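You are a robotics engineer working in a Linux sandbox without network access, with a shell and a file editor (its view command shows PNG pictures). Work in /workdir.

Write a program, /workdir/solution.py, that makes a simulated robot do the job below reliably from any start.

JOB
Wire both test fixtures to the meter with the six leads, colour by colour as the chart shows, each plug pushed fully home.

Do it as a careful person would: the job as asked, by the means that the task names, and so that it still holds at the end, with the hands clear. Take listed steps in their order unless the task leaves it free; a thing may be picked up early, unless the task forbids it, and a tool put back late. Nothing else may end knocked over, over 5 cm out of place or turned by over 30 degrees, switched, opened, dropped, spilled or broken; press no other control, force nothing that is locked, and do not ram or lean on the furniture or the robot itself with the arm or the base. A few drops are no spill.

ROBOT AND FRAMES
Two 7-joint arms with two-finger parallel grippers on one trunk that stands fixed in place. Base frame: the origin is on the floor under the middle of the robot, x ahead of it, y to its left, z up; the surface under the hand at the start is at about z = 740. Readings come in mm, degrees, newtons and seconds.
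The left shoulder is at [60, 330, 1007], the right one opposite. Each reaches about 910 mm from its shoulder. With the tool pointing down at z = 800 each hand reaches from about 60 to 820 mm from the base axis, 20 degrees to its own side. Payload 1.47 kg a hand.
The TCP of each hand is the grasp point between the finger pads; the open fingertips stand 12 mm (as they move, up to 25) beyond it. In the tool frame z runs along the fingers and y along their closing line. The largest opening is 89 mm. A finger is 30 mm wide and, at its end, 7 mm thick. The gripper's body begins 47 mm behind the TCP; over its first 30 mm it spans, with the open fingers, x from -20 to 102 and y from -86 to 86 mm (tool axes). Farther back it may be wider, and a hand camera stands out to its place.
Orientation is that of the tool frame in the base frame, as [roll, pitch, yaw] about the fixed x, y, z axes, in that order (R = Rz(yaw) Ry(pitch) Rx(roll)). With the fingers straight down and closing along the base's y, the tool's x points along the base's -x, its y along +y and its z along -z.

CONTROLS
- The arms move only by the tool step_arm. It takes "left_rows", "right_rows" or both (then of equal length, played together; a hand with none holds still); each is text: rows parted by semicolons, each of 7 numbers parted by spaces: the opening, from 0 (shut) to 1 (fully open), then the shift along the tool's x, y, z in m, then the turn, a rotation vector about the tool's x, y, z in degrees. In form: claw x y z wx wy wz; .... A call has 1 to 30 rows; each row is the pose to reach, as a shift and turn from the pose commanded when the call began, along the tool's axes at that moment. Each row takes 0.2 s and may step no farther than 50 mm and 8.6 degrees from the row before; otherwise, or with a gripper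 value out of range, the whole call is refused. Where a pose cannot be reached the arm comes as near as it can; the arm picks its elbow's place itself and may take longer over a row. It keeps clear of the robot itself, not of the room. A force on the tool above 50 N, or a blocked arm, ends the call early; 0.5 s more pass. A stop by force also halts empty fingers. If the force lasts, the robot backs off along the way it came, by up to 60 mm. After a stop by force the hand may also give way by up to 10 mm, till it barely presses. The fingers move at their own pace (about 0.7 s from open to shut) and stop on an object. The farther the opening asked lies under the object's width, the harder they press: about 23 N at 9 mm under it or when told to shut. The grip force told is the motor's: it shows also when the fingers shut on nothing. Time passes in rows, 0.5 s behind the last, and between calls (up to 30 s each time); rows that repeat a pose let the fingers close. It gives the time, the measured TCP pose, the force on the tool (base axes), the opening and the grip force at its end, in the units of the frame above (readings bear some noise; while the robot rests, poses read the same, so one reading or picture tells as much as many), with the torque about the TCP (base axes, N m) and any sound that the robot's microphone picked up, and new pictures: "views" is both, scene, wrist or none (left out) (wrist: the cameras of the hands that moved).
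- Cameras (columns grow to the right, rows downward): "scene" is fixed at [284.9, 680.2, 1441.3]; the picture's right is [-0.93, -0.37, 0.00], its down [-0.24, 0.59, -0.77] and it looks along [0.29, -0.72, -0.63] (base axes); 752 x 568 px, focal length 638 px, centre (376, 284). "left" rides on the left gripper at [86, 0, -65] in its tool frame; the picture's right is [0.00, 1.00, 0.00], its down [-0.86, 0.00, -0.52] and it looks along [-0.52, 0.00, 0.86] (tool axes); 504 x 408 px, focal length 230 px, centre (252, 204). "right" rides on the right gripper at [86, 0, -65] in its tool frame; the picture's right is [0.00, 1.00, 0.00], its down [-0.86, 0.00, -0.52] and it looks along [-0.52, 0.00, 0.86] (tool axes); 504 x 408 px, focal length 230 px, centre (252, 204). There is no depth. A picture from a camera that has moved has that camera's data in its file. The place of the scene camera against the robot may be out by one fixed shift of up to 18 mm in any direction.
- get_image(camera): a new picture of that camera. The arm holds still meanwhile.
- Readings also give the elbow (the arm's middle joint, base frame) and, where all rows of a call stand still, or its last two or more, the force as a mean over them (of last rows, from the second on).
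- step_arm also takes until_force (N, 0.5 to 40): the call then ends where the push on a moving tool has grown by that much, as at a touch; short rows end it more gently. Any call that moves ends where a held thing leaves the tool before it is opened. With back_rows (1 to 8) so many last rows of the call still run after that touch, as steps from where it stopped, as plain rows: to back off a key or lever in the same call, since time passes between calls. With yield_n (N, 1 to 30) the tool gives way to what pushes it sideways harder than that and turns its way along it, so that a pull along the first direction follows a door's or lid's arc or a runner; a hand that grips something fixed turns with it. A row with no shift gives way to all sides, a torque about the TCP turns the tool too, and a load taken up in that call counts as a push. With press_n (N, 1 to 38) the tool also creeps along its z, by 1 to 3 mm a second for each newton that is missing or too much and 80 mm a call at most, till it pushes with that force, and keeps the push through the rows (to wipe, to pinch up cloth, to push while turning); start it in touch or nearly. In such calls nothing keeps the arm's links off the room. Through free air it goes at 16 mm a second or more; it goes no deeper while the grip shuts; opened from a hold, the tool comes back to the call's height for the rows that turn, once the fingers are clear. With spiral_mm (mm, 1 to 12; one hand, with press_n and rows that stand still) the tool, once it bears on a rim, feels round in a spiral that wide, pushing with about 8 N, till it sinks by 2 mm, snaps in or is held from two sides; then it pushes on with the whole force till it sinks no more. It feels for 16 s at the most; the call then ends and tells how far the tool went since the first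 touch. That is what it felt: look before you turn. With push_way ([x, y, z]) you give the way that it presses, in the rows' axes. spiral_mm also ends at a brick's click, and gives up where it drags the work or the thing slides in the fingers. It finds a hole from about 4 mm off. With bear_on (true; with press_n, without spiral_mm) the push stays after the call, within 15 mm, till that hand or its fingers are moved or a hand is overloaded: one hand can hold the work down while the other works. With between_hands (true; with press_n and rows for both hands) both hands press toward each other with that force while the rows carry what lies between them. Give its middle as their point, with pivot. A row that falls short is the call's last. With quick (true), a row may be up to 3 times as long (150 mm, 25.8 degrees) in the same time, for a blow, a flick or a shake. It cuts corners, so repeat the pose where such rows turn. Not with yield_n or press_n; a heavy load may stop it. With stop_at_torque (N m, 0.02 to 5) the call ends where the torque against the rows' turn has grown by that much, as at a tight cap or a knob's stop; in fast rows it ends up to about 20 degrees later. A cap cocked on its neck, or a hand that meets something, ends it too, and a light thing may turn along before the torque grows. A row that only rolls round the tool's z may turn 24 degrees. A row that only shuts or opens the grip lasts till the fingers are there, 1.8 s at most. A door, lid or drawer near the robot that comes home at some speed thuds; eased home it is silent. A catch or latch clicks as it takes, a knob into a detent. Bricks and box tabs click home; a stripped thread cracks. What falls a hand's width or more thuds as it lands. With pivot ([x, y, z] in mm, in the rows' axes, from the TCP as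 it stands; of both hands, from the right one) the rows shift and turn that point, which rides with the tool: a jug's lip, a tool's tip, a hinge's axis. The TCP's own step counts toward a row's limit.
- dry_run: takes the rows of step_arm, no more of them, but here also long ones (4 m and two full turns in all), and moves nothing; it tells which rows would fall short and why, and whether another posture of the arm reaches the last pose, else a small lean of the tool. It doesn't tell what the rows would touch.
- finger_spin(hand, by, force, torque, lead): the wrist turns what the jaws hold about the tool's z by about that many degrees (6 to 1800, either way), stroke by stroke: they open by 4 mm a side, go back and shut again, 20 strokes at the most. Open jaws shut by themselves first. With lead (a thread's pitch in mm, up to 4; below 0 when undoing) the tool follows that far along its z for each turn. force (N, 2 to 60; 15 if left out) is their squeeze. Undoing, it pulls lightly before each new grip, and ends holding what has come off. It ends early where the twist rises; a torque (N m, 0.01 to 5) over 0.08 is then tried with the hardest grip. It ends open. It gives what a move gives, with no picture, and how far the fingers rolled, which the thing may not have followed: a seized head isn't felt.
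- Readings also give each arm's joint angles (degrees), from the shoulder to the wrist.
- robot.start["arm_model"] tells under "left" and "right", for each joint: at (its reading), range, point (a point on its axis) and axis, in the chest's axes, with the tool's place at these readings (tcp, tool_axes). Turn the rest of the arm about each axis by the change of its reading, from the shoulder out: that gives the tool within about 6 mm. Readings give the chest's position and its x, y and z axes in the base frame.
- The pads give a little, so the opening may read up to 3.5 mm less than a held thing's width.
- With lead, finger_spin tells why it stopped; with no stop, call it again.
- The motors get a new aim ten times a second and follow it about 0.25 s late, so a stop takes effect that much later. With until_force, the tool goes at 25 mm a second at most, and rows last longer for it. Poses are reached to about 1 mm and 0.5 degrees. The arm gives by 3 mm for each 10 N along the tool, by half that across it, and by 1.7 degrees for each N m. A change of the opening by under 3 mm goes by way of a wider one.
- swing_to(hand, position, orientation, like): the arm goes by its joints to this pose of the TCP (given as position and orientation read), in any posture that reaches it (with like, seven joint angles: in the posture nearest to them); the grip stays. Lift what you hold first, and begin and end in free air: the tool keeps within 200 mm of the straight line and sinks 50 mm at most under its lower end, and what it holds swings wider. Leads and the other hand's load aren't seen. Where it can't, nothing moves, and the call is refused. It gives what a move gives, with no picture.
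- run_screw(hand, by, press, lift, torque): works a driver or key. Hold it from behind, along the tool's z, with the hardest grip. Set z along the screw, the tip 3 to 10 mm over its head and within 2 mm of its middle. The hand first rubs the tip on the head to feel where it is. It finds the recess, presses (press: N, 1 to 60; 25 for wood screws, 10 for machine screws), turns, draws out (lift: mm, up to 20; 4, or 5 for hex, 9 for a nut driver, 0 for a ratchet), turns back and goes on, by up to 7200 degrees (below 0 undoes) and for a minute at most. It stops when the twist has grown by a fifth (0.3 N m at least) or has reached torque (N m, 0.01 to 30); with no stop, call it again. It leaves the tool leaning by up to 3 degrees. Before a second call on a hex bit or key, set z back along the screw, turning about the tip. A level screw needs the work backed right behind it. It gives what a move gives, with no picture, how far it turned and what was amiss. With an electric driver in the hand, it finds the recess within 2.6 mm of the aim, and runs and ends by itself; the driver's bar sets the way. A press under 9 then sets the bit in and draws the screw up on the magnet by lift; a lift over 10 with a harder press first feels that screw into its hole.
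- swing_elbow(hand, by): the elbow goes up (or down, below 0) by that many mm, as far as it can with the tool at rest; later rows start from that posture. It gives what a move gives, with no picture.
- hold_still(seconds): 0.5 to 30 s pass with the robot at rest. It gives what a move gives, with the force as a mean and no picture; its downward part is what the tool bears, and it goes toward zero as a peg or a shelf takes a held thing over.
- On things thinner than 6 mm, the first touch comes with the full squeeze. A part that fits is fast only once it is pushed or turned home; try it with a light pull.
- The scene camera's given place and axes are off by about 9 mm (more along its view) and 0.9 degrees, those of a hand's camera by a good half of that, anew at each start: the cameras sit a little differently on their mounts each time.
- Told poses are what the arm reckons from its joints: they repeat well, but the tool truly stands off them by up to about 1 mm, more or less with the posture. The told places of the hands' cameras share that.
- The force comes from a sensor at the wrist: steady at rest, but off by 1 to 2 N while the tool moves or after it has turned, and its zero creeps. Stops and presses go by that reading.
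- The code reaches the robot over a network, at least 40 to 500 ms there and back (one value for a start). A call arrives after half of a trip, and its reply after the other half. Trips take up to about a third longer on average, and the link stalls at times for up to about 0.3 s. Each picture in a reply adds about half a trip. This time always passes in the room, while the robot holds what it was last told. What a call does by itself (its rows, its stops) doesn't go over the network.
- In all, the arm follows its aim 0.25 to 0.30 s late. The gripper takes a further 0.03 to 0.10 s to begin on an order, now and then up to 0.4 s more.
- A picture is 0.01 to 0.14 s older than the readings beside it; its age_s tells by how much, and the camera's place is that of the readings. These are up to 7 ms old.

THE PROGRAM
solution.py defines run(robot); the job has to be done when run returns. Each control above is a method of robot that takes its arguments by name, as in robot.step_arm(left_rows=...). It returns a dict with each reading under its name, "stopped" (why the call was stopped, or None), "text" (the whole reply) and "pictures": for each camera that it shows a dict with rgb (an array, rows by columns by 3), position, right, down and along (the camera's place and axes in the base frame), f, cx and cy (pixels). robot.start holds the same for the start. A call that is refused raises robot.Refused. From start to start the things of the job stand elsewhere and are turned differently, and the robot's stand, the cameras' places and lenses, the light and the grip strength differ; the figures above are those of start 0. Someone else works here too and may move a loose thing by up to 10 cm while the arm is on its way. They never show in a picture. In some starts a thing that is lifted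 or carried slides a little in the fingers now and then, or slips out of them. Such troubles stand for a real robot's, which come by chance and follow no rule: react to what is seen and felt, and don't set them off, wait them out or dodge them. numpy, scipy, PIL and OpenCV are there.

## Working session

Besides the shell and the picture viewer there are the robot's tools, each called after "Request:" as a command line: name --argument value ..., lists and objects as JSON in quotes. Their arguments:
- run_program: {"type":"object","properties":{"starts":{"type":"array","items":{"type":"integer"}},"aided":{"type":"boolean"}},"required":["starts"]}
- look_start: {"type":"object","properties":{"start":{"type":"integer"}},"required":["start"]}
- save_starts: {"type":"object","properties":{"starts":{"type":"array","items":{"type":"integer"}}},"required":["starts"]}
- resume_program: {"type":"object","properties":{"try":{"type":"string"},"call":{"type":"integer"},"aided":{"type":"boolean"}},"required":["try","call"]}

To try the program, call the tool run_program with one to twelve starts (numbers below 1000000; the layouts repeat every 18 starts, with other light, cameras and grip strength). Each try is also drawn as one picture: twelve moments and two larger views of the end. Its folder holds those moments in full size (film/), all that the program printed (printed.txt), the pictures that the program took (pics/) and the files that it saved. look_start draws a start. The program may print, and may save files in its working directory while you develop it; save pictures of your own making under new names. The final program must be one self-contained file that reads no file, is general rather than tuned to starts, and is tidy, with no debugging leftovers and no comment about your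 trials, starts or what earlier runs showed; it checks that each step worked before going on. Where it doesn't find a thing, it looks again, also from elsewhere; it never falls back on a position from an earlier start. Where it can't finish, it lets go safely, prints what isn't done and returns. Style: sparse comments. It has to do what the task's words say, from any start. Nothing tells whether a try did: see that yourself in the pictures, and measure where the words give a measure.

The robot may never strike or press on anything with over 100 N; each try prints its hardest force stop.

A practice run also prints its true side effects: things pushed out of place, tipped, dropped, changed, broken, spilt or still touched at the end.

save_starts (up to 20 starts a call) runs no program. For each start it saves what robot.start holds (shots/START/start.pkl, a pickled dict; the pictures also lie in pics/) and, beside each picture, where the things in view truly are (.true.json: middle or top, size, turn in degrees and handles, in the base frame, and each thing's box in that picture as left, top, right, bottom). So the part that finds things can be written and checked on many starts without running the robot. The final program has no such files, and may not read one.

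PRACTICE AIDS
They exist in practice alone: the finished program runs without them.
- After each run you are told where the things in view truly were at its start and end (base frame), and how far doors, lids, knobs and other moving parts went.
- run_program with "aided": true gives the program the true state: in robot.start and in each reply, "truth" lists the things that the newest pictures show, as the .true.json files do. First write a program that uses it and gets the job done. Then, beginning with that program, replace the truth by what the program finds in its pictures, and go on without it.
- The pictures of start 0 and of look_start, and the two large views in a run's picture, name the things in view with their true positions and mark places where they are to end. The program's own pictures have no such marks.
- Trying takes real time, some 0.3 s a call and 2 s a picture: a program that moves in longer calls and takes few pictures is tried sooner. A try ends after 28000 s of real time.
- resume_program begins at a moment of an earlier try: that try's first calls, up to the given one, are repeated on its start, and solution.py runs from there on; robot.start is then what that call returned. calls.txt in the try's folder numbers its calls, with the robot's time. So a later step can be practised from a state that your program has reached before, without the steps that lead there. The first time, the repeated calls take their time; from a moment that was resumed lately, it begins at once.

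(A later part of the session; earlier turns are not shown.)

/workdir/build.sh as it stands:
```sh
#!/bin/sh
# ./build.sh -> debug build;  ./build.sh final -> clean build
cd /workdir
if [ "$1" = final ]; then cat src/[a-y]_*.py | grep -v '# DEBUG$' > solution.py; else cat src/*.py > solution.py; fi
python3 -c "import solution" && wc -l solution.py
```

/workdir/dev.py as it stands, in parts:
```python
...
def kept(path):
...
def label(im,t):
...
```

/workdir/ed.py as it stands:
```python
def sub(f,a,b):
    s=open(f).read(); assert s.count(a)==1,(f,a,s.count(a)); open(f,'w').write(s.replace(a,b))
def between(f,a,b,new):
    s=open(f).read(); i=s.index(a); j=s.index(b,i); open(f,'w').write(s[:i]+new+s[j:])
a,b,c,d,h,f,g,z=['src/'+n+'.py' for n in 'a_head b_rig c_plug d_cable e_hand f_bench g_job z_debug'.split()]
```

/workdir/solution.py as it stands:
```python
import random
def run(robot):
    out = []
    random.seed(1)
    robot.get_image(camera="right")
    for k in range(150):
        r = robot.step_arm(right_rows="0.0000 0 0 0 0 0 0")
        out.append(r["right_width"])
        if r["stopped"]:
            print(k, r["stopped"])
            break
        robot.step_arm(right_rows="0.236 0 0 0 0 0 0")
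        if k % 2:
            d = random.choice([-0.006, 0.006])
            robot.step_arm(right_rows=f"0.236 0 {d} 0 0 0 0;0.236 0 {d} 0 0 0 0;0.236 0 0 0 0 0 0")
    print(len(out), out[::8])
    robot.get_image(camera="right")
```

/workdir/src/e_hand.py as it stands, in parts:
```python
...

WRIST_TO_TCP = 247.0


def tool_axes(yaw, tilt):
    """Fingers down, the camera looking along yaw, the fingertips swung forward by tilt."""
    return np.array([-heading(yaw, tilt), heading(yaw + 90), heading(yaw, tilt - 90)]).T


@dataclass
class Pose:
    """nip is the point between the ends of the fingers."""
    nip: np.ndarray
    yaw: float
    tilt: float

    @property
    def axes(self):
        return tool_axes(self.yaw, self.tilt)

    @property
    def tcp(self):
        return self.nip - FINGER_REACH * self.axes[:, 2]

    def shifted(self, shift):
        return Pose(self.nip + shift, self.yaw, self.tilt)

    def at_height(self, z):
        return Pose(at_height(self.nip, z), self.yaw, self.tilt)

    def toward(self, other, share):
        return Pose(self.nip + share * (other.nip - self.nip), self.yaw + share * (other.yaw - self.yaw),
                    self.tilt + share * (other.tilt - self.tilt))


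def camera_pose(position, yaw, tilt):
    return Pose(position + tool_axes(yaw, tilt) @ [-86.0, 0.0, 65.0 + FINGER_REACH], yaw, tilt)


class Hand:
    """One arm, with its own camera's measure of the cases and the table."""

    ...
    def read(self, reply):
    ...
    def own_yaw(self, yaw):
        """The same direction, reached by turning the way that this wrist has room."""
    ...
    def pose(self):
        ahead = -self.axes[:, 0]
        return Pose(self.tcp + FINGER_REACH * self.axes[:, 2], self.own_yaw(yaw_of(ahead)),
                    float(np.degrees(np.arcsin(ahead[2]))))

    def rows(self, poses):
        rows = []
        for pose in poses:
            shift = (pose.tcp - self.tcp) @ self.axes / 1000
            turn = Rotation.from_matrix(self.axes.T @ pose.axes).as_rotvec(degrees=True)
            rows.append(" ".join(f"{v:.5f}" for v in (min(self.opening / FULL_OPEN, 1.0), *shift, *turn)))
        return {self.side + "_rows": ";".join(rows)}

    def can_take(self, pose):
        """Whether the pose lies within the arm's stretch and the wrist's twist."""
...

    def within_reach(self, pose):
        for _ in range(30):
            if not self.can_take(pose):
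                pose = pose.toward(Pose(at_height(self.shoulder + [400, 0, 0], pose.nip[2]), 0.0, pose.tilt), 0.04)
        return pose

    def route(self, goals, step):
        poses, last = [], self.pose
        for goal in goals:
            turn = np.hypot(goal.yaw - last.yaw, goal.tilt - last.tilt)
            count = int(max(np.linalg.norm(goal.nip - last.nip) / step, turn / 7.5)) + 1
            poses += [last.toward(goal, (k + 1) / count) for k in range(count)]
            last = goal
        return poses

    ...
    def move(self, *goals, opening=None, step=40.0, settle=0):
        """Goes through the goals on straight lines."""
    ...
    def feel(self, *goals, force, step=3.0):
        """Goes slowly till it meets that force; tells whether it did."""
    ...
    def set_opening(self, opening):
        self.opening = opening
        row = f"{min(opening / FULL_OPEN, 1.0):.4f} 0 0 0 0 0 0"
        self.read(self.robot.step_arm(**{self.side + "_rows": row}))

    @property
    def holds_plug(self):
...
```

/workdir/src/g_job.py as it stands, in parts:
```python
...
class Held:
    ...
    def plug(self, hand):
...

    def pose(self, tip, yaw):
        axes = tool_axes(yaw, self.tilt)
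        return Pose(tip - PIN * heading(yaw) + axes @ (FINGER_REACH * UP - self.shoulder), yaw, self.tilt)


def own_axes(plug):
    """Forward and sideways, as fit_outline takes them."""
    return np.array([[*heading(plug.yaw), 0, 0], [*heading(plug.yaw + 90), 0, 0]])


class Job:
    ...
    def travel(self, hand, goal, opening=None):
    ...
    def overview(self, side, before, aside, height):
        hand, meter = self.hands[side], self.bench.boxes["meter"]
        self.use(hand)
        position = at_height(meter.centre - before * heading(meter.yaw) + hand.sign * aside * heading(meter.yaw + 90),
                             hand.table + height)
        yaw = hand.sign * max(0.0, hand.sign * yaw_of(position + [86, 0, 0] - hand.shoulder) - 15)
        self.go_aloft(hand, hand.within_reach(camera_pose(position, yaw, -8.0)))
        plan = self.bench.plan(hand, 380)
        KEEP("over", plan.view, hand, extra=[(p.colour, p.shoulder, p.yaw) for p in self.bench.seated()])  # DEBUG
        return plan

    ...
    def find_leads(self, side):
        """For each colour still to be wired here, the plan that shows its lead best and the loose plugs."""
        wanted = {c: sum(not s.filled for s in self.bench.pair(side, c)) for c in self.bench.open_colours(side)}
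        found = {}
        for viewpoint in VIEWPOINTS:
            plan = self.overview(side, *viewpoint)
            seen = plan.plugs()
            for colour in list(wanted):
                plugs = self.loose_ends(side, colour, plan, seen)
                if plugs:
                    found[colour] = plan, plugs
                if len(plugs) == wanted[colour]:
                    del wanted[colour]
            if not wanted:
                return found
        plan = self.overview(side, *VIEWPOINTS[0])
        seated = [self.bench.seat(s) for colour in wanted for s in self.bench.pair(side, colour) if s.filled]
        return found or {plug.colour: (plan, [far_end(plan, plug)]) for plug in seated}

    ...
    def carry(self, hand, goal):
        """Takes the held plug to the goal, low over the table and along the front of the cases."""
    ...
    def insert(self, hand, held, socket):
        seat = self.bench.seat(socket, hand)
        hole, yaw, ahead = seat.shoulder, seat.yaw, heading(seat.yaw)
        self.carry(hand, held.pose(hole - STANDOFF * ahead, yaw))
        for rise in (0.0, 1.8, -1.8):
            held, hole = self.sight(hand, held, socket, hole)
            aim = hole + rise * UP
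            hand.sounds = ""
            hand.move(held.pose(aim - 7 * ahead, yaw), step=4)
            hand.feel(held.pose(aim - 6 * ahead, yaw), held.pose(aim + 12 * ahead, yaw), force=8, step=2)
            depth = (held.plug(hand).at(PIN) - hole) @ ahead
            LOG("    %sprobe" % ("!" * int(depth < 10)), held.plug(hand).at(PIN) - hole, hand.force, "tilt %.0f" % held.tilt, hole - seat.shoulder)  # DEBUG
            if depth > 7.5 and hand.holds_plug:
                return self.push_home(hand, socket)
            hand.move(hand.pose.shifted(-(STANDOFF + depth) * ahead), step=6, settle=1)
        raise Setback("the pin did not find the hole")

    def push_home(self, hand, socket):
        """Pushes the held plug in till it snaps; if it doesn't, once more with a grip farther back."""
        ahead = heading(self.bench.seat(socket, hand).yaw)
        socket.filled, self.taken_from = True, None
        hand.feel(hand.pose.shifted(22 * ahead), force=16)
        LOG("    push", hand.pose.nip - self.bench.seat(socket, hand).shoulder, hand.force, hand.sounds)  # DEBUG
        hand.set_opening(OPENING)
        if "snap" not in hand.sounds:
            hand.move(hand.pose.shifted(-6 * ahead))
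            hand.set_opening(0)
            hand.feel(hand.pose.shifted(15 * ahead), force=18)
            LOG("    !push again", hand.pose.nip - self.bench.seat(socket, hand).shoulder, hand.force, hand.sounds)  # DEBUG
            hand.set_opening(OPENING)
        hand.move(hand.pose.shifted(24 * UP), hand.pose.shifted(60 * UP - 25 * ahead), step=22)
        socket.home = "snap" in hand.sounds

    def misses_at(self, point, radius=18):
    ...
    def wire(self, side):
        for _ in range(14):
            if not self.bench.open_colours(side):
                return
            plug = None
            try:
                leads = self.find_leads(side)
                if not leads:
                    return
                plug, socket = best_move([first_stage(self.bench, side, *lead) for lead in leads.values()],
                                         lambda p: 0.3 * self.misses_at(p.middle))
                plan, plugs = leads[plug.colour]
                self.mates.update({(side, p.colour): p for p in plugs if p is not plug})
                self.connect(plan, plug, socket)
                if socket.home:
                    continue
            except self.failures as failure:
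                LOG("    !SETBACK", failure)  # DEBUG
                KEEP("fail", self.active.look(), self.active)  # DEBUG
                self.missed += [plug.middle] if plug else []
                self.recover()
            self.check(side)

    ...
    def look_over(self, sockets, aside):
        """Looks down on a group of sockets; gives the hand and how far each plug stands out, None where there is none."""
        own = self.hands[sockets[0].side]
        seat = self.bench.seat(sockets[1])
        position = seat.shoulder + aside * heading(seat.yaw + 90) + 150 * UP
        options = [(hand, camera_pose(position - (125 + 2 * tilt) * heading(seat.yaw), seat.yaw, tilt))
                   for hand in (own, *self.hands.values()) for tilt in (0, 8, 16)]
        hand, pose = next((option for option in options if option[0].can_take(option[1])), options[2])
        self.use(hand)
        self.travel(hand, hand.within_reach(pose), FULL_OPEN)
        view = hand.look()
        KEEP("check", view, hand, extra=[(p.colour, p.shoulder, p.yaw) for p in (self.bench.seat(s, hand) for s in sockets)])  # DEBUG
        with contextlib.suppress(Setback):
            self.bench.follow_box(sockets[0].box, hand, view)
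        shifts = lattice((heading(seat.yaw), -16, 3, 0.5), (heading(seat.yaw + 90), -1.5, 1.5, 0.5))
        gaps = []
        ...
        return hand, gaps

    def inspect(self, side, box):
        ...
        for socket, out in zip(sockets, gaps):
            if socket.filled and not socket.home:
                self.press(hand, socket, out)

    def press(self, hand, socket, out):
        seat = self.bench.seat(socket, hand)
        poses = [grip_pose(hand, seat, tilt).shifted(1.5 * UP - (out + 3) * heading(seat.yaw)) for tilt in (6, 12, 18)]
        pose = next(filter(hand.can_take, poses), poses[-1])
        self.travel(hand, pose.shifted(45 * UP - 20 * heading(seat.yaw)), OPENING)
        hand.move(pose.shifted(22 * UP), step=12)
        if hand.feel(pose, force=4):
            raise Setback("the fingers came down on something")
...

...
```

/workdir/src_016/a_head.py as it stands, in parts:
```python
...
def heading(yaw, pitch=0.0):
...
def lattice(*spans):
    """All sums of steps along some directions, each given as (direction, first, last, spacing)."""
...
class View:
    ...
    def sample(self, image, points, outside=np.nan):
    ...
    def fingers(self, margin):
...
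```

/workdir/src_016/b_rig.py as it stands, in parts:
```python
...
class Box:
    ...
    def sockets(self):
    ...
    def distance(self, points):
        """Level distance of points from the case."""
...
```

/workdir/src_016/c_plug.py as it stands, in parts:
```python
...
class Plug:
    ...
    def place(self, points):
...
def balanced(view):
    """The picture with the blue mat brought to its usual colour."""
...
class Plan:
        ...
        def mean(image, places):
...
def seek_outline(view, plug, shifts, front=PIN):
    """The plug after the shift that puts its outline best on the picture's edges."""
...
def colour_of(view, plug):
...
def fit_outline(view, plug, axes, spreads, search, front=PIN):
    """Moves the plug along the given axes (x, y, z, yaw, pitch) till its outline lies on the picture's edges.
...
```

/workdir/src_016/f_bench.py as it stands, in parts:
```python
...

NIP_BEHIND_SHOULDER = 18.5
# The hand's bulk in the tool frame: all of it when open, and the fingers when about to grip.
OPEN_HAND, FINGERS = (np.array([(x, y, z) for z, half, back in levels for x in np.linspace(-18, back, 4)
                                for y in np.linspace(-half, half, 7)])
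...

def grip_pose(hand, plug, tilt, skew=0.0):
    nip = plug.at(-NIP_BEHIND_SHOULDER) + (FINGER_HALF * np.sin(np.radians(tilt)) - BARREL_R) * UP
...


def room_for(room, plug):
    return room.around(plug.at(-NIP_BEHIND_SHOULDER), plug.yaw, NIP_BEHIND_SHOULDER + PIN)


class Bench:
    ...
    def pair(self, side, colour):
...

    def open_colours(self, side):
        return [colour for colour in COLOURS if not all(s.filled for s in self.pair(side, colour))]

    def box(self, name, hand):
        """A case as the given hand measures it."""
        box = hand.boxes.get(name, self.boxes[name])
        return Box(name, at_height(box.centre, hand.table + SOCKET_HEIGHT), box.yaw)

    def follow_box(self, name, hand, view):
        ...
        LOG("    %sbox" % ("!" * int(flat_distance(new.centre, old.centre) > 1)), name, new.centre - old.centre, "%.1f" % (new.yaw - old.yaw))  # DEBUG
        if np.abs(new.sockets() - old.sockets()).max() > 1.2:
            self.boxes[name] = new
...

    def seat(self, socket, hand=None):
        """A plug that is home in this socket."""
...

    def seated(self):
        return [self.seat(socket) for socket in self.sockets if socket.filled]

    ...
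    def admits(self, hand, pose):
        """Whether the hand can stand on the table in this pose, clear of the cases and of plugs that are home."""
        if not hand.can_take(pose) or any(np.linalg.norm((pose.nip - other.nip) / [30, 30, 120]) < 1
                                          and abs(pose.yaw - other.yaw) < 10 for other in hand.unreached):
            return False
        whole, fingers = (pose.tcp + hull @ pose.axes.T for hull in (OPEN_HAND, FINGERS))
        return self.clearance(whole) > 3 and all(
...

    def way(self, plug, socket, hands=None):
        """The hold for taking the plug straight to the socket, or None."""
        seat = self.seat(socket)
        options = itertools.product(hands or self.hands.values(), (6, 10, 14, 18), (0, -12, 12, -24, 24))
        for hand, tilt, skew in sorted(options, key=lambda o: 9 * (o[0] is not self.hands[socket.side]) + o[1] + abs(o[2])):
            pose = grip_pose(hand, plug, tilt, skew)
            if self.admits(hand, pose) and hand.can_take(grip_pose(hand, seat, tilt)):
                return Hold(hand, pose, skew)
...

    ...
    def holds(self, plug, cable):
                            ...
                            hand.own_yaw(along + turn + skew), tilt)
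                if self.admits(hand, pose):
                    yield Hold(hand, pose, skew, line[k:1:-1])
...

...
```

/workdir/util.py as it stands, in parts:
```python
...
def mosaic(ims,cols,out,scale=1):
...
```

```bash
cd /workdir && python3 - <<'E'
from ed import *
between(h,"WRIST_TO_TCP = 247.0","def camera_pose",'''WRIST_TO_TCP = 247.0
FINGERS_DOWN = np.diag([-1.0, 1.0, -1.0])


def tool_axes(yaw, tilt, lean=0.0):
    """Fingers down and the camera looking along yaw; tilt swings the fingertips forward, lean to the left."""
    return Rotation.from_euler("ZXY", [yaw, lean, -tilt], degrees=True).as_matrix() @ FINGERS_DOWN


@dataclass
class Pose:
    """nip is the point between the ends of the fingers."""
    nip: np.ndarray
    yaw: float
    tilt: float
    lean: float = 0.0

    @property
    def angles(self):
        return np.array([self.yaw, self.tilt, self.lean])

    @functools.cached_property
    def axes(self):
        return tool_axes(*self.angles)

    @property
    def tcp(self):
        return self.nip - FINGER_REACH * self.axes[:, 2]

    def shifted(self, shift):
        return Pose(self.nip + shift, *self.angles)

    def at_height(self, z):
        return Pose(at_height(self.nip, z), *self.angles)

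    def toward(self, other, share):
        return Pose(self.nip + share * (other.nip - self.nip), *(self.angles + share * (other.angles - self.angles)))


''')
between(h,"        ahead = -self.axes[:, 0]\n","    def rows(",'''        yaw, lean, pitch = Rotation.from_matrix(self.axes @ FINGERS_DOWN).as_euler("ZXY", degrees=True)
        return Pose(self.tcp + FINGER_REACH * self.axes[:, 2], self.own_yaw(yaw), -pitch, lean)

''')
sub(h,"turn = np.hypot(goal.yaw - last.yaw, goal.tilt - last.tilt)","turn = np.linalg.norm(goal.angles - last.angles)")
sub(h,'''    @property
    def holds_plug(self):''','''    @property
    def jammed(self):
        return self.opening - self.width > 0.8 * FULL_OPEN

    @property
    def holds_plug(self):''')
between(f,"    def open_colours","    def box(",'''    def open_colours(self, side):
        """The colours that remain to be wired on this side, and can be."""
        empty = {colour: [s for s in self.pair(side, colour) if not s.filled] for colour in COLOURS}
        return [colour for colour, sockets in empty.items() if sockets and all(map(self.within_reach, sockets))]

''')
between(f,"        if np.abs(new.sockets() - old.sockets()).max() > 1.2:","    def seat(",'''        change = np.abs(new.sockets() - old.sockets()).max()
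        if change > 4:
            self.boxes[name] = new
            for other in self.hands.values():
                other.boxes.pop(name, None)
        elif change > 1.2:
            hand.boxes[name] = new

''')
sub(f,'''    def seated(self):''','''    def lean(self, socket):
        """The lean that keeps the hand off the meter at a fixture's socket close beside it."""
        if socket.box == "meter":
            return 0.0
        near = self.boxes["meter"].distance(self.seat(socket).at(-np.arange(10, 90, 5))).min()
        return -self.hands[socket.side].sign * np.interp(near, [55, 85], [18, 0])

    def seat_pose(self, hand, socket, tilt):
        return grip_pose(hand, self.seat(socket, hand), tilt, lean=self.lean(socket))

    def within_reach(self, socket):
        return any(hand.can_take(self.seat_pose(hand, socket, tilt))
                   for hand in self.hands.values() if not hand.jammed for tilt in GRIP_TILTS)

    def seated(self):''')
sub(f,"NIP_BEHIND_SHOULDER = 18.5\n","NIP_BEHIND_SHOULDER = 18.5\nGRIP_TILTS = (6, 10, 14, 18)\n")
between(f,"def grip_pose","def room_for",'''def grip_pose(hand, plug, tilt, skew=0.0, lean=0.0):
    below = (BARREL_R - FINGER_HALF * np.sin(np.radians(tilt))) * heading(plug.yaw + 90, lean - 90)
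    return Pose(plug.at(-NIP_BEHIND_SHOULDER) + below, hand.own_yaw(plug.yaw + skew), tilt, lean)


''')
sub(f,'''        seat = self.seat(socket)
        options = itertools.product(hands or self.hands.values(), (6, 10, 14, 18), (0, -12, 12, -24, 24))
''','''        options = [(hand, tilt, skew) for hand in hands or self.hands.values() for tilt in GRIP_TILTS
                   if hand.can_take(self.seat_pose(hand, socket, tilt)) for skew in (0, -12, 12, -24, 24)]
''')
sub(f,"if self.admits(hand, pose) and hand.can_take(grip_pose(hand, seat, tilt)):","if self.admits(hand, pose):")
between(f,"        if not hand.can_take(pose) or any(","        whole, fingers =",'''        if hand.jammed or not hand.can_take(pose) or hand.fell_short_near(pose):
            return False
''')
sub(h,'''    def within_reach(self, pose):''','''    def fell_short_near(self, pose):
        return any(np.linalg.norm((pose.nip - other.nip) / [30, 30, 120]) < 1 and abs(pose.yaw - other.yaw) < 10
                   for other in self.unreached)

    def within_reach(self, pose):''')
between(g,"    def pose(self, tip, yaw):","def own_axes",'''    def pose(self, tip, yaw, lean):
        axes = tool_axes(yaw, self.tilt, lean)
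        return Pose(tip - PIN * heading(yaw) + axes @ (FINGER_REACH * UP - self.shoulder), yaw, self.tilt, lean)


''')
sub(g,'''        hole, yaw, ahead = seat.shoulder, seat.yaw, heading(seat.yaw)
        self.carry(hand, held.pose(hole - STANDOFF * ahead, yaw))
''','''        hole, ahead, lean = seat.shoulder, heading(seat.yaw), self.bench.lean(socket)
        self.carry(hand, held.pose(hole - STANDOFF * ahead, seat.yaw, lean))
''')
sub(g,'''            aim = hole + rise * UP
            hand.sounds = ""
            hand.move(held.pose(aim - 7 * ahead, yaw), step=4)
            hand.feel(held.pose(aim - 6 * ahead, yaw), held.pose(aim + 12 * ahead, yaw), force=8, step=2)
''','''            aim = held.pose(hole + rise * UP, seat.yaw, lean)
            hand.sounds = ""
            hand.move(aim.shifted(-7 * ahead), step=4)
            hand.feel(aim.shifted(-6 * ahead), aim.shifted(12 * ahead), force=8, step=2)
''')
sub(g,'''"tilt %.0f" % held.tilt, hole - seat.shoulder)''','''"tilt %.0f" % held.tilt, hole - seat.shoulder, "lean %.0f" % lean)''')
sub(g,'''        hand.move(hand.pose.shifted(24 * UP), hand.pose.shifted(60 * UP - 25 * ahead), step=22)
''','''        clear = hand.pose.shifted(-24 * hand.axes[:, 2])
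        hand.move(clear, clear.shifted(36 * UP - 22 * ahead), step=22)
''')
sub(g,'''        poses = [grip_pose(hand, seat, tilt).shifted(1.5 * UP - (out + 3) * heading(seat.yaw)) for tilt in (6, 12, 18)]
        pose = next(filter(hand.can_take, poses), poses[-1])
        self.travel(hand, pose.shifted(45 * UP - 20 * heading(seat.yaw)), OPENING)
        hand.move(pose.shifted(22 * UP), step=12)
''','''        poses = [self.bench.seat_pose(hand, socket, tilt).shifted(1.5 * UP - (out + 3) * ahead) for tilt in GRIP_TILTS]
        pose = next(filter(hand.can_take, poses), poses[-1])
        self.travel(hand, pose.shifted(45 * UP - 20 * ahead), OPENING)
        hand.move(pose.shifted(-22 * pose.axes[:, 2]), step=12)
''')
sub(g,'''    def press(self, hand, socket, out):
        seat = self.bench.seat(socket, hand)
''','''    def press(self, hand, socket, out):
        ahead = heading(self.bench.seat(socket, hand).yaw)
''')
sub(g,"if socket.filled and not socket.home:","if socket.filled and not socket.home and not hand.jammed:")
sub(g,'''        hand, pose = next((option for option in options if option[0].can_take(option[1])), options[2])''','''        hand, pose = next(((hand, pose) for hand, pose in options if hand.can_take(pose) and not hand.jammed), options[2])''')
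sub(g,'''        hand, meter = self.hands[side], self.bench.boxes["meter"]
        self.use(hand)
        position = at_height(meter.centre - before * heading(meter.yaw) + hand.sign * aside * heading(meter.yaw + 90),
''','''        own, meter = self.hands[side], self.bench.boxes["meter"]
        hand = min(self.hands.values(), key=lambda hand: (hand.jammed, hand is not own))
        self.use(hand)
        position = at_height(meter.centre - before * heading(meter.yaw) + own.sign * aside * heading(meter.yaw + 90),
''')
sub(h,'''        self.read(self.robot.step_arm(**{self.side + "_rows": row}))
''','''        self.read(self.robot.step_arm(**{self.side + "_rows": row}))
        if self.stopped: LOG("    !grip stop", self.stopped)  # DEBUG
''')
E
./build.sh; python3 - <<'E'
import re,glob,numpy as np
R=[]
for f in glob.glob('runs/01[456]*/log.txt'):
    first=True
    for l in open(f):
        if ' == ' in l: first=True
        if 'probe' in l:
            v=[np.array(x.split(),float) for x in re.findall(r'\[([^\]]*)\]',l)[1:]]
            R.append((first,np.hypot(*v[0][:2])*np.sign(v[0][0]),v[0][2],v[1][2],v[2][0]));first=False
R=np.array(R)
F=R[R[:,0]==1]
for lo,hi in((-3,-1.25),(-1.25,-.85),(-.85,-.45),(-.45,-.05),(-.05,.5),(.5,4)):
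    s=F[(F[:,4]>=lo)&(F[:,4]<hi)];ok=s[:,1]>7.5
    print(lo,hi,len(s),'miss',(~ok).sum(),'dz %.2f fz %.2f'%(s[ok,2].mean(),s[ok,3].mean()))
S=R[R[:,0]==0];print(np.round(S[:,1:],1))
E
```

```text
1685 solution.py
-3 -1.25 25 miss 1 dz 0.06 fz 0.90
-1.25 -0.85 93 miss 12 dz 0.11 fz 0.24
-0.85 -0.45 86 miss 7 dz 0.13 fz 0.43
-0.45 -0.05 35 miss 0 dz 0.24 fz 0.62
-0.05 0.5 9 miss 1 dz 0.04 fz 0.39
0.5 4 5 miss 1 dz 0.60 fz 1.27
[[11.4  0.6 -1.3 -0.8]
 [11.7  0.6 -2.2 -0.8]
 [11.5  0.3 -2.5 -0.8]
 [10.1  1.5  1.1 -1.3]
 [11.3  0.6 -1.5 -1.2]
 [10.8  1.  -1.  -1.2]
 [ 8.2  1.  -0.9 -0.7]
 [11.   0.1 -2.3 -1.1]
 [ 8.7  0.3 -1.3  0.1]
 [11.9  1.  -0.9 -0.4]
 [11.5  0.9 -2.  -0.8]
 [11.3  0.4 -2.4 -0.8]
 [10.8  1.4  0.8 -1.3]
 [-3.2  1.4 -1.8  1.9]
 [-6.9 -1.  -0.5  1.9]
 [ 8.8  0.4 -4.4 -0.7]
 [10.2  2.5  1.5 -0.8]
 [ 9.2  1.3  0.6 -0.8]
 [10.8  1.8  1.  -0.8]
 [11.4  0.6 -2.5 -0.7]
 [11.3  0.4 -2.2 -0.8]
 [11.4  0.8 -2.5 -0.8]]
```

```bash
cd /workdir && python3 - <<'E'
from ed import *
sub(g,"(0.0, 1.8, -1.8)","(0.4, 2.0, -1.4)")
sub(g,"0.3 * self.misses_at(p.middle)","0.45 * self.misses_at(p.middle)")
E
./build.sh; cat > d2.sh <<'E'
#!/bin/sh
python3 dig.py "$1" x | cut -c1-140 | grep -v '^$' | grep -v '!move.*err [34]\.' | sed -E 's/ 74[0-9]\.[0-9 ]\]/]/; s/ plug at//; s/ behind//; s/the fingers //' | tr '\n' ' ' | sed -E 's/\[[0-9]+ [0-9]+\] ([^=])/\1/g; s/ +/ /g; s/(\[[0-9]+) [0-9]+\] ==/\n\1]/g; s/#####/\n#/g' | cut -c1-${2:-330}; echo
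E
chmod +x d2.sh
```

```text
1685 solution.py
```

Request:
run_program --starts '[1001,47,40,38,39,41]'

```text
start 1001: the program ran to its end; ended at 523 s after 291 calls; force stops 0; side effects: none; picture: runs/021_start1001/film.png
truly, at the start (base frame, mm): red test lead middle [510.0, 110.0, 743.0]; red plug middle [623.0, 186.0, 746.0], turned -69.0 degrees; red plug middle [645.0, 126.0, 746.0], turned -69.0 degrees; black test lead middle [510.0, -178.0, 744.0]; black plug middle [616.0, -91.0, 746.0], turned -67.0 degrees; black plug middle [642.0, -149.0, 746.0], turned -67.0 degrees; yellow test lead middle [463.0, 35.0, 743.0]; yellow plug middle [595.0, 28.0, 746.0], turned -104.0 degrees; yellow plug middle [586.0, -32.0, 746.0], turned -107.0 degrees; yellow test lead middle [511.0, -209.0, 744.0]; yellow plug middle [646.0, -224.0, 746.0], turned -110.0 degrees; yellow plug middle [625.0, -284.0, 746.0], turned -106.0 degrees; black test lead middle [439.0, -518.0, 743.0]; black plug middle [569.0, -477.0, 746.0], turned -86.0 degrees; black plug middle [573.0, -541.0, 746.0], turned -86.0 degrees; red test lead middle [521.0, -329.0, 743.0]
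truly, at the end (base frame, mm): red test lead middle [609.0, -38.0, 764.0]; red plug middle [706.0, 83.0, 782.0], turned -65.0 degrees; red plug middle [700.0, -85.0, 782.0], turned -88.0 degrees; black test lead middle [588.0, -46.0, 760.0]; black plug middle [721.0, 51.0, 782.0], turned -65.0 degrees; black plug middle [701.0, -121.0, 782.0], turned -89.0 degrees; yellow test lead middle [598.0, -83.0, 763.0]; yellow plug middle [736.0, 18.0, 782.0], turned -65.0 degrees; yellow plug middle [702.0, -157.0, 782.0], turned -89.0 degrees; yellow test lead middle [582.0, -348.0, 758.0]; yellow plug middle [705.0, -301.0, 782.0], turned -89.0 degrees; yellow plug middle [714.0, -410.0, 782.0], turned -104.0 degrees; black test lead middle [622.0, -306.0, 771.0]; black plug middle [704.0, -265.0, 782.0], turned -89.0 degrees; black plug middle [705.0, -445.0, 782.0], turned -104.0 degrees; red test lead middle [585.0, -349.0, 758.0]
All twelve plugs are home.

start 47: the program ran to its end; ended at 573 s after 299 calls; force stops 0; side effects: none; picture: runs/021_start47/film.png
truly, at the start (base frame, mm): red test lead middle [510.0, 110.0, 743.0]; red plug middle [623.0, 186.0, 746.0], turned -69.0 degrees; red plug middle [645.0, 126.0, 746.0], turned -69.0 degrees; black test lead middle [510.0, -178.0, 744.0]; black plug middle [616.0, -91.0, 746.0], turned -67.0 degrees; black plug middle [642.0, -149.0, 746.0], turned -67.0 degrees; yellow test lead middle [463.0, 35.0, 743.0]; yellow plug middle [595.0, 28.0, 746.0], turned -104.0 degrees; yellow plug middle [586.0, -32.0, 746.0], turned -107.0 degrees; yellow test lead middle [511.0, -209.0, 744.0]; yellow plug middle [646.0, -224.0, 746.0], turned -110.0 degrees; yellow plug middle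 [625.0, -284.0, 746.0], turned -106.0 degrees; black test lead middle [439.0, -518.0, 743.0]; black plug middle [569.0, -477.0, 746.0], turned -86.0 degrees; black plug middle [573.0, -541.0, 746.0], turned -86.0 degrees; red test lead middle [521.0, -329.0, 743.0]
truly, at the end (base frame, mm): red test lead middle [609.0, -39.0, 762.0]; red plug middle [706.0, 83.0, 782.0], turned -65.0 degrees; red plug middle [699.0, -85.0, 782.0], turned -88.0 degrees; black test lead middle [588.0, -45.0, 760.0]; black plug middle [721.0, 50.0, 782.0], turned -65.0 degrees; black plug middle [700.0, -121.0, 782.0], turned -89.0 degrees; yellow test lead middle [599.0, -84.0, 763.0]; yellow plug middle [736.0, 18.0, 782.0], turned -65.0 degrees; yellow plug middle [701.0, -157.0, 782.0], turned -89.0 degrees; yellow test lead middle [581.0, -347.0, 758.0]; yellow plug middle [704.0, -301.0, 782.0], turned -89.0 degrees; yellow plug middle [714.0, -410.0, 782.0], turned -104.0 degrees; black test lead middle [622.0, -306.0, 771.0]; black plug middle [704.0, -265.0, 782.0], turned -89.0 degrees; black plug middle [705.0, -445.0, 782.0], turned -104.0 degrees; red test lead middle [585.0, -349.0, 758.0]
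Looking for the meter and fixture A again: too few sockets were seen
All twelve plugs are home.

start 40: the program ran to its end; ended at 779 s after 423 calls; force stops 0; side effects: none; picture: runs/021_start40/film.png
truly, at the start (base frame, mm): red test lead middle [433.0, 331.0, 743.0]; red plug middle [567.0, 359.0, 746.0], turned -92.0 degrees; red plug middle [565.0, 295.0, 746.0], turned -92.0 degrees; black test lead middle [425.0, 57.0, 743.0]; black plug middle [561.0, 89.0, 746.0], turned -90.0 degrees; black plug middle [553.0, 29.0, 746.0], turned -87.0 degrees; yellow test lead middle [375.0, 201.0, 743.0]; yellow plug middle [499.0, 256.0, 746.0], turned -79.0 degrees; yellow plug middle [511.0, 193.0, 746.0], turned -79.0 degrees; yellow test lead middle [424.0, -17.0, 743.0]; yellow plug middle [559.0, -18.0, 746.0], turned -101.0 degrees; yellow plug middle [546.0, -82.0, 746.0], turned -108.0 degrees; black test lead middle [410.0, -406.0, 743.0]; black plug middle [511.0, -314.0, 746.0], turned -61.0 degrees; black plug middle [541.0, -370.0, 746.0], turned -61.0 degrees; red test lead middle [374.0, -206.0, 743.0]
truly, at the end (base frame, mm): red test lead middle [502.0, 221.0, 761.0]; red plug middle [634.0, 298.0, 782.0], turned -94.0 degrees; red plug middle [621.0, 130.0, 782.0], turned -95.0 degrees; black test lead middle [549.0, 113.0, 772.0]; black plug middle [631.0, 262.0, 782.0], turned -93.0 degrees; black plug middle [618.0, 94.0, 782.0], turned -95.0 degrees; yellow test lead middle [497.0, 154.0, 760.0]; yellow plug middle [629.0, 226.0, 782.0], turned -94.0 degrees; yellow plug middle [615.0, 58.0, 782.0], turned -95.0 degrees; yellow test lead middle [512.0, -79.0, 763.0]; yellow plug middle [603.0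, -85.0, 782.0], turned -95.0 degrees; yellow plug middle [619.0, -196.0, 782.0], turned -105.0 degrees; black test lead middle [517.0, -115.0, 771.0]; black plug middle [606.0, -49.0, 782.0], turned -95.0 degrees; black plug middle [610.0, -231.0, 782.0], turned -105.0 degrees; red test lead middle [492.0, -127.0, 760.0]
All twelve plugs are home.

start 38: the program ran to its end; ended at 539 s after 291 calls; force stops 0; side effects: none; picture: runs/021_start38/film.png
truly, at the start (base frame, mm): red test lead middle [324.0, 230.0, 743.0]; red plug middle [453.0, 270.0, 746.0], turned -86.0 degrees; red plug middle [459.0, 205.0, 746.0], turned -87.0 degrees; black test lead middle [346.0, 2.0, 743.0]; black plug middle [446.0, 94.0, 746.0], turned -61.0 degrees; black plug middle [477.0, 38.0, 746.0], turned -61.0 degrees; yellow test lead middle [395.0, 222.0, 743.0]; yellow plug middle [532.0, 259.0, 746.0], turned -88.0 degrees; yellow plug middle [523.0, 195.0, 746.0], turned -83.0 degrees; yellow test lead middle [363.0, -83.0, 743.0]; yellow plug middle [494.0, -36.0, 746.0], turned -82.0 degrees; yellow plug middle [494.0, -98.0, 746.0], turned -91.0 degrees; black test lead middle [297.0, -337.0, 743.0]; black plug middle [418.0, -275.0, 746.0], turned -76.0 degrees; black plug middle [433.0, -337.0, 746.0], turned -76.0 degrees; red test lead middle [345.0, -133.0, 744.0]
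truly, at the end (base frame, mm): red test lead middle [447.0, 212.0, 759.0]; red plug middle [575.0, 305.0, 782.0], turned -93.0 degrees; red plug middle [566.0, 116.0, 782.0], turned -90.0 degrees; black test lead middle [447.0, 170.0, 761.0]; black plug middle [573.0, 269.0, 782.0], turned -93.0 degrees; black plug middle [566.0, 80.0, 782.0], turned -90.0 degrees; yellow test lead middle [447.0, 152.0, 761.0]; yellow plug middle [571.0, 233.0, 782.0], turned -93.0 degrees; yellow plug middle [566.0, 44.0, 782.0], turned -90.0 degrees; yellow test lead middle [441.0, -130.0, 759.0]; yellow plug middle [566.0, -100.0, 782.0], turned -90.0 degrees; yellow plug middle [570.0, -196.0, 782.0], turned -106.0 degrees; black test lead middle [462.0, -121.0, 765.0]; black plug middle [566.0, -64.0, 782.0], turned -90.0 degrees; black plug middle [560.0, -231.0, 782.0], turned -106.0 degrees; red test lead middle [442.0, -138.0, 759.0]
All twelve plugs are home.

start 39: the program ran to its end; ended at 621 s after 340 calls; force stops 0; side effects: none; picture: runs/021_start39/film.png
truly, at the start (base frame, mm): red test lead middle [498.0, 415.0, 743.0]; red plug middle [629.0, 378.0, 746.0], turned -119.0 degrees; red plug middle [598.0, 322.0, 746.0], turned -119.0 degrees; black test lead middle [506.0, 75.0, 743.0]; black plug middle [633.0, 123.0, 746.0], turned -81.0 degrees; black plug middle [641.0, 59.0, 746.0], turned -88.0 degrees; yellow test lead middle [476.0, 180.0, 743.0]; yellow plug middle [592.0, 251.0, 746.0], turned -72.0 degrees; yellow plug middle [612.0, 190.0, 746.0], turned -72.0 degrees; yellow test lead middle [486.0, 7.0, 743.0]; yellow plug middle [622.0, 8.0, 746.0], turned -102.0 degrees; yellow plug middle [607.0, -55.0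, 746.0], turned -103.0 degrees; black test lead middle [506.0, -298.0, 743.0]; black plug middle [638.0, -253.0, 746.0], turned -80.0 degrees; black plug middle [638.0, -317.0, 746.0], turned -86.0 degrees; red test lead middle [504.0, -261.0, 743.0]
truly, at the end (base frame, mm): red test lead middle [590.0, 224.0, 762.0]; red plug middle [708.0, 330.0, 782.0], turned -91.0 degrees; red plug middle [715.0, 124.0, 782.0], turned -93.0 degrees; black test lead middle [591.0, 177.0, 761.0]; black plug middle [707.0, 294.0, 782.0], turned -90.0 degrees; black plug middle [714.0, 88.0, 782.0], turned -92.0 degrees; yellow test lead middle [589.0, 162.0, 760.0]; yellow plug middle [707.0, 258.0, 782.0], turned -91.0 degrees; yellow plug middle [712.0, 52.0, 782.0], turned -93.0 degrees; yellow test lead middle [589.0, -131.0, 759.0]; yellow plug middle [706.0, -92.0, 782.0], turned -93.0 degrees; yellow plug middle [727.0, -189.0, 782.0], turned -97.0 degrees; black test lead middle [592.0, -126.0, 757.0]; black plug middle [707.0, -56.0, 782.0], turned -93.0 degrees; black plug middle [723.0, -225.0, 782.0], turned -97.0 degrees; red test lead middle [600.0, -133.0, 761.0]
All twelve plugs are home.

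start 41: the program ran to its end; ended at 535 s after 297 calls; force stops 0; side effects: none; picture: runs/021_start41/film.png
truly, at the start (base frame, mm): red test lead middle [425.0, 166.0, 742.0]; red plug middle [561.0, 175.0, 746.0], turned -100.0 degrees; red plug middle [550.0, 112.0, 746.0], turned -100.0 degrees; black test lead middle [474.0, -89.0, 743.0]; black plug middle [588.0, -13.0, 746.0], turned -70.0 degrees; black plug middle [610.0, -74.0, 746.0], turned -70.0 degrees; yellow test lead middle [530.0, 148.0, 744.0]; yellow plug middle [662.0, 161.0, 746.0], turned -96.0 degrees; yellow plug middle [655.0, 97.0, 746.0], turned -96.0 degrees; yellow test lead middle [533.0, -108.0, 745.0]; yellow plug middle [670.0, -139.0, 746.0], turned -129.0 degrees; yellow plug middle [630.0, -189.0, 746.0], turned -129.0 degrees; black test lead middle [412.0, -390.0, 742.0]; black plug middle [541.0, -348.0, 746.0], turned -80.0 degrees; black plug middle [547.0, -411.0, 746.0], turned -85.0 degrees; red test lead middle [504.0, -350.0, 743.0]
truly, at the end (base frame, mm): red test lead middle [594.0, 121.0, 759.0]; red plug middle [706.0, 211.0, 782.0], turned -77.0 degrees; red plug middle [722.0, 16.0, 782.0], turned -91.0 degrees; black test lead middle [595.0, 62.0, 762.0]; black plug middle [714.0, 176.0, 782.0], turned -77.0 degrees; black plug middle [722.0, -20.0, 782.0], turned -91.0 degrees; yellow test lead middle [600.0, 52.0, 760.0]; yellow plug middle [721.0, 141.0, 782.0], turned -77.0 degrees; yellow test lead middle [593.0, -251.0, 760.0]; yellow plug middle [719.0, -200.0, 782.0], turned -91.0 degrees; yellow plug middle [724.0, -284.0, 782.0], turned -99.0 degrees; black test lead middle [592.0, -236.0, 762.0]; black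 plug middle [720.0, -164.0, 782.0], turned -91.0 degrees; black plug middle [718.0, -319.0, 782.0], turned -99.0 degrees; red test lead middle [598.0, -238.0, 759.0]; red plug middle [720.0, -128.0, 782.0], turned -91.0 degrees
All twelve plugs are home.
```

```bash
cd /workdir && ./d2.sh '021*'; grep -h "probe.*lean -\?[1-9]" runs/021*/log.txt | cut -c1-120
```

```text
# runs/021_start1001 
# runs/021_start38 
[213] black fixture A2 [440. 92.] 30.0 left tilt 6 skew 0 room 8.4 entry [0. 0.] t1.3 w12.7!probe [ 2.4 -0.2 -0.4] [-0.5 0.1 -0.7] tilt 6 [-1. 0.2 0. ] lean -0 
# runs/021_start39 
[173] black meter A [542.5 -91.2] -160.0 left tilt 10 skew -12 room -1.0 entry None shift: left hold 80, skew 0 tilt 1 room -1.0, by [-99.6 118.7 0. ] yaw 35 turn 0 t5.6!SETBACK came down on something 
[191] black meter A [670. 11.8] 65.0 shift: left hold 230, skew 0 tilt 1 room 2.4, by [-64. 11.3 0. ] yaw -72 turn 0 t1.6 w1.9 
[229] black meter A [660. -67.5] -5.0 shift: left hold 115, skew 0 tilt 1 room 10.0, by [-90. 107.2 0. ] yaw 97 turn 0 t1.3 w2.9 
# runs/021_start40 
[90] yellow meter B [573.2 -14.8] -10.0 shift: right hold 210, skew 0 tilt 1 room 9.5, by [ 16.5 -93.6 0. ] yaw -90 turn 0 t0.9 w1.5 
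[109] yellow meter B [534.2 -17.2] 30.0 right tilt 6 skew 0 room -1.0 entry [ -0. -30.] t6.5!SETBACK came down on something 
[162] yellow meter B [535.5 -17.] 30.0 shift: right hold 185, skew 0 tilt 1 room 5.7, by [ 0. -50. 0.] yaw -115 turn 0 t1.2 w2.0 
[181] yellow meter B [511.5 -44.5] 30.0 right tilt 6 skew 0 room -1.0 entry [-51. 21.] t0.9 t1.3 w12.0!SETBACK the plug sits badly in the fingers !snagged [435.2 -62.2 836.5] [ 2.7 0.6 -1.1] 
[208] yellow meter B [456. -58.2] 20.0 right tilt 6 skew 0 room -1.0 entry [-48. 18.] t1.2 t1.2 w12.5!SETBACK the plug sits badly in the fingers 
[233] yellow meter B [401.2 -58.8] 20.0 right tilt 6 skew 0 room -1.0 entry [-12. 6.] t2.0 t1.3 w13.2!SETBACK the plug sits badly in the fingers 
[281] black meter A [478.8 -50.8] 55.0 left tilt 6 skew 0 room -1.0 entry [ 3. 18.] t4.4 t4.5 w12.8!probe [ 5.3 -0.7 0.4] [-1.4 0.4 0.8] tilt 6 [-1. -0. 0.] lean 0 !probe [ 9.7 -0.5 2.7] [-4.1 1. 1.7] tilt 6 [-0.8 -0.1 0. ] lean 0 
# runs/021_start41 
[127] black meter B [ 578.8 -304.2] -15.0 right tilt 6 skew 0 room -1.0 entry [ -0. -21.] t5.5 w12.7!probe [1.2 0.4 0.8] [-0.9 -0.1 0.7] tilt 6 [-1.8 -0. 0. ] lean 0 
[173] yellow fixture A3 [656.5 161.] -5.0 left tilt 6 skew 0 room 17.4 entry [0. 0.] t1.2 w12.7!probe [ 2. -0.4 0.3] [-0.3 -0.3 0.2] tilt 7 [-0.2 -0.1 0. ] lean -0 
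[261] black meter A [620. -88.] -25.0 left tilt 10 skew 0 room 16.3 entry [0. 0.] t1.0 w12.7!box A [ 0.6 -0.9 0. ] 0.7 
# runs/021_start47 
[181] yellow meter A [580. -31.] -15.0 right tilt 6 skew 0 room 12.8 entry [0. 0.] 

[65 111]     probe [11.5 -3.1  0. ] [-3.2 -0.8  0.7] tilt 6 [-0.9  0.1  0. ] lean 2
[230 411]     probe [10.1  5.5 -0. ] [-2.3  0.1  0. ] tilt 6 [-0.1 -0.2  0. ] lean -16
[85 159]     probe [10.7 -2.9  0. ] [-2.6 -0.5  0.5] tilt 6 [-0.6  0.   0. ] lean 9
[46 82]     probe [11.3 -1.5  0.3] [-2.7 -0.7  0.6] tilt 6 [-0.9  0.1  0. ] lean 10
[85 150]     probe [11.4 -2.7  0.4] [-2.6 -0.3 -0.3] tilt 6 [-1.2  0.2  0. ] lean 4
[321 594]     probe [11.2 -0.6  0.8] [-2.1  1.5  1.1] tilt 6 [-1.5 -0.1  0. ] lean -8
[46 82]     probe [11.4 -1.7  0.3] [-2.   0.9  0.5] tilt 6 [-1.5  0.3  0. ] lean 17
[71 134]     probe [11.5 -2.7  0.1] [-2.6  1.7 -1.2] tilt 6 [-0.6  0.2  0. ] lean 2
[239 454]     probe [10.1  5.   0.3] [-3.1  0.5 -0.8] tilt 6 [-0.3  0.2  0. ] lean -16
```

```bash
cd /workdir && grep -h -B2 "sits badly" runs/021_start40/log.txt runs/016_start40/log.txt | grep -v '^--' | cut -c1-120; python3 - <<'E'
from dev import *
ims=[]
for run,calls,tag in (('021_start40',(190,250),'grip'),('016_start40',(220,227),'grip'),('021_start39',(173,176),'hover')):
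    for f in sorted(glob.glob(f'runs/{run}/v*_{tag}.pkl')):
        v=kept(f)
        if calls[0]<=int(v.name[:3])<=calls[1]: ims.append(label(v.rgb[::-1,::-1][50:360,92:-92]*1.2,v.name))
for c in (173,191,229):
    v=kept(f'runs/021_start39/v{c}_over.pkl');m=v.boxes['meter'].centre
    y,x=np.meshgrid(20+np.arange(160,-160,-1.),m[0]+np.arange(20,-290,-1.))
    ims.append(label(v.sample(balanced(v),np.dstack([x,y,0*x+746]),0)*1.2,v.name))
mosaic(ims,4,'tmp/a.png',1.2)
E
```

```text
[192 360]     width 12.0
[195 365]     grip [455.8 -50.8 768.1] yaw 28.7 pitch 0.0 score 0.56 
[195 365]     !SETBACK the plug sits badly in the fingers
[219 407]     width 12.5
[222 412]     grip [406.  -55.3 768.1] yaw 17.5 pitch 0.0 score 0.83 
[222 412]     !SETBACK the plug sits badly in the fingers
[244 448]     width 13.2
[247 452]     grip [386.7 -56.7 768.4] yaw 19.4 pitch 0.0 score 0.60 
[247 452]     !SETBACK the plug sits badly in the fingers
[223 415]     width 12.8
[226 418]     grip [469.8  82.3 769.9] yaw 83.1 pitch 0.0 score 1.00 
[226 418]     !SETBACK the plug sits badly in the fingers
```

View /workdir/tmp/a.png

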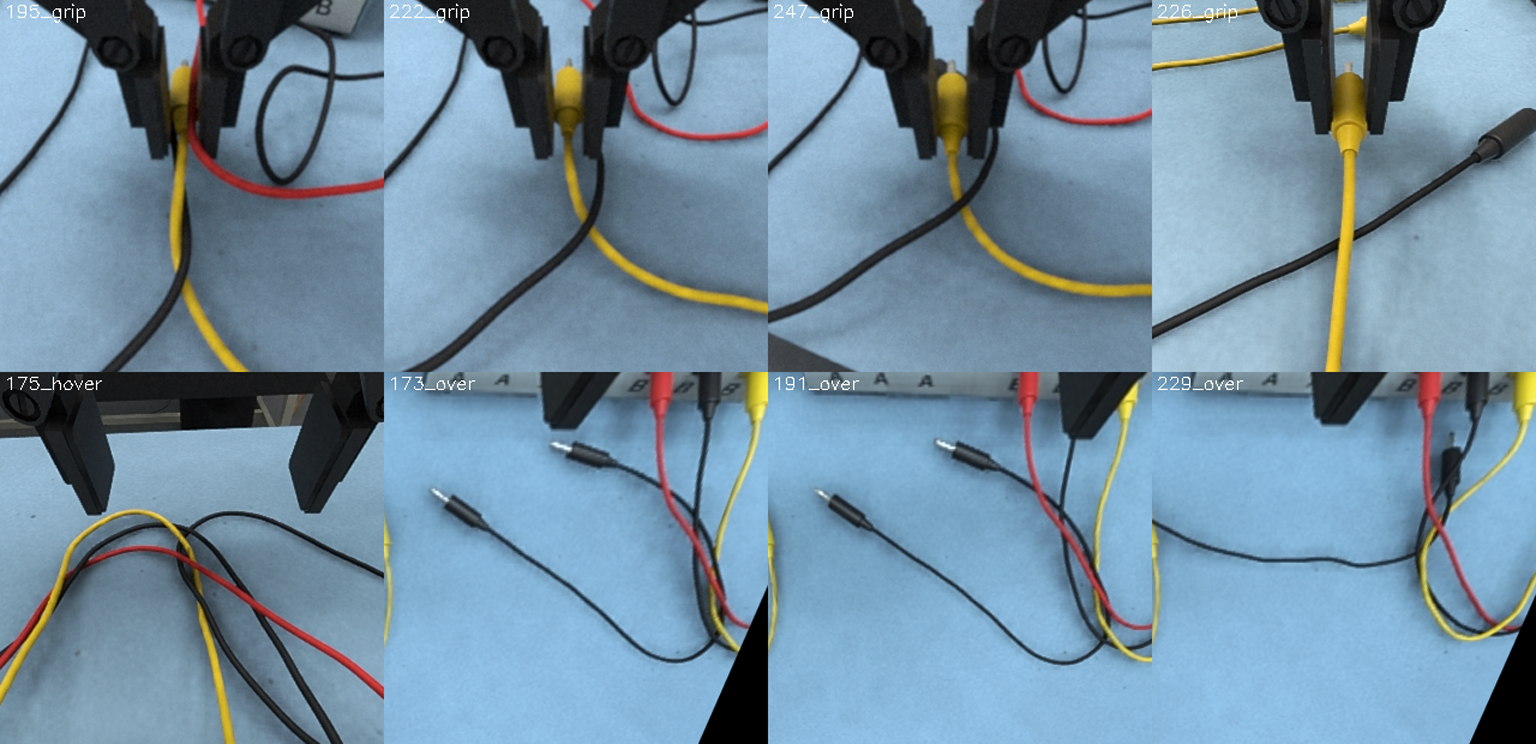

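```bash
cd /workdir && grep "^\[173 \|^\[175 " runs/021_start39/log.txt | cut -c1-150; python3 - <<'E'
from dev import *
for f in ['021_start40/v195','021_start40/v222','021_start40/v247','016_start40/v226']+[x[5:-9] for x in sorted(glob.glob('runs/021_start40/v0*_grip.pkl'))]:
    v=kept(f'runs/{f}_grip.pkl');p0=v.plug;ahead=heading(p0.yaw)
    p=seek_outline(v,p0,lattice((ahead,-10,14,1),(heading(p0.yaw+90),-1.5,1.5,.5)));s=p.score
    p=fit_outline(v,p,own_axes(p),[2,2],2.)
    patch = p.place(lattice((heading(0), 2 - BARREL, -4, 2), (heading(90), -4, 4, 1)))
    print(f,'%.2f'%s,colour_of(v,p),'%.1f'%(18.5+(p.shoulder-p0.shoulder)@ahead),np.round(np.median(v.sample(balanced(v), patch, 0.0), axis=0) @ UNMIX*100))
E
```

```text
[173 300]   seen r(593,324,-30|0.98) r(625,380,-30|0.95) r(549,-96,-165|0.49)
[173 300]   seen y(609,185,15|0.96)
[173 300]   links [95.]
[173 300]   seen b(624,115,55|0.97) b(542,-91,-160|0.57)
[173 300]   plan b-91>m1:2.06 y185>m2:2.14 b115>m1:2.14 b115>A1:2.50
[173 300] == black plug at meter A [542.5 -91.2 746.4] -160.0
[175 308]     hover [539.2 -99.8 746.4] yaw -166.9 pitch 0.0 score 0.49 
[175 308]     left tilt 10 skew -12 room -1.0 entry None
[175 308]     shift: left hold 80 behind, skew 0 tilt 1 room -1.0, by [-99.6 118.7   0. ] yaw 35 turn 0
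021_start40/v195 0.21 yellow 35.3 [ 4.  5. 31.]
021_start40/v222 0.30 yellow 35.4 [12.  4. 56.]
021_start40/v247 0.27 yellow 31.6 [ 8.  1. 49.]
016_start40/v226 0.40 yellow 11.5 [ 6.  0. 53.]
021_start40/v042 0.26 red 17.7 [ 4. 39.  2.]
021_start40/v061 0.26 red 19.4 [ 3. 38.  2.]
021_start40/v080 0.31 yellow 18.4 [ 3.  0. 45.]
```

```bash
cd /workdir && python3 - <<'E'
from ed import *
sub(g,'''        found = {}
        for viewpoint in VIEWPOINTS:
''','''        found, best = {}, dict.fromkeys(wanted, 0.0)
        for looks, viewpoint in enumerate(VIEWPOINTS):
''')
sub(g,'''                if plugs:
                    found[colour] = plan, plugs
                if len(plugs) == wanted[colour]:
                    del wanted[colour]
''','''                worth = sum(1 + plug.score for plug in plugs)
                if worth > best[colour]:
                    found[colour], best[colour] = (plan, plugs), worth
                if len(plugs) == wanted[colour] and (looks or all(plug.score > 0.7 for plug in plugs)):
                    del wanted[colour]
''')
E
./build.sh; cat > inject.py <<'E'


def _inject():
    n = {"carry": 0, "push": 0}
    carry, push_home, read = Job.carry, Job.push_home, Hand.read

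    def carry2(self, hand, goal):
        n["carry"] += 1
        if n["carry"] in (2, 7, 11):
            if n["carry"] == 2:
                hand.move(hand.pose.toward(goal, 0.5).at_height(800))
            else:
                carry(self, hand, goal)
            LOG("    !INJECT drop")
            hand.set_opening(22); hand.set_opening(22); hand.set_opening(0)
        carry(self, hand, goal)

    def push2(self, hand, socket):
        n["push"] += 1
        if n["push"] in (1, 4, 9):
            LOG("    !INJECT half in")
            ahead = heading(hand.pose.yaw)
            hand.move(hand.pose.shifted({1: 0, 4: 3, 9: 1}[n["push"]] * ahead))
            hand.set_opening(OPENING)
            clear = hand.pose.shifted(-24 * hand.axes[:, 2])
            hand.move(clear, clear.shifted(36 * UP - 22 * ahead), step=22)
            socket.filled, self.taken_from, socket.home = True, None, n["push"] == 9
            return
        push_home(self, hand, socket)

    def read2(self, reply):
        read(self, reply)
        job = DBG.get("job")
        if job and self.side == "left" and sum(s.home for s in job.bench.sockets) >= 11:
            n["jam"] = True
        if n.get("jam") and self.side == "left":
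            self.width = 0.0
    Job.carry, Job.push_home, Hand.read = carry2, push2, read2


_inject()
E
cat inject.py >> solution.py
```

```text
1686 solution.py
```

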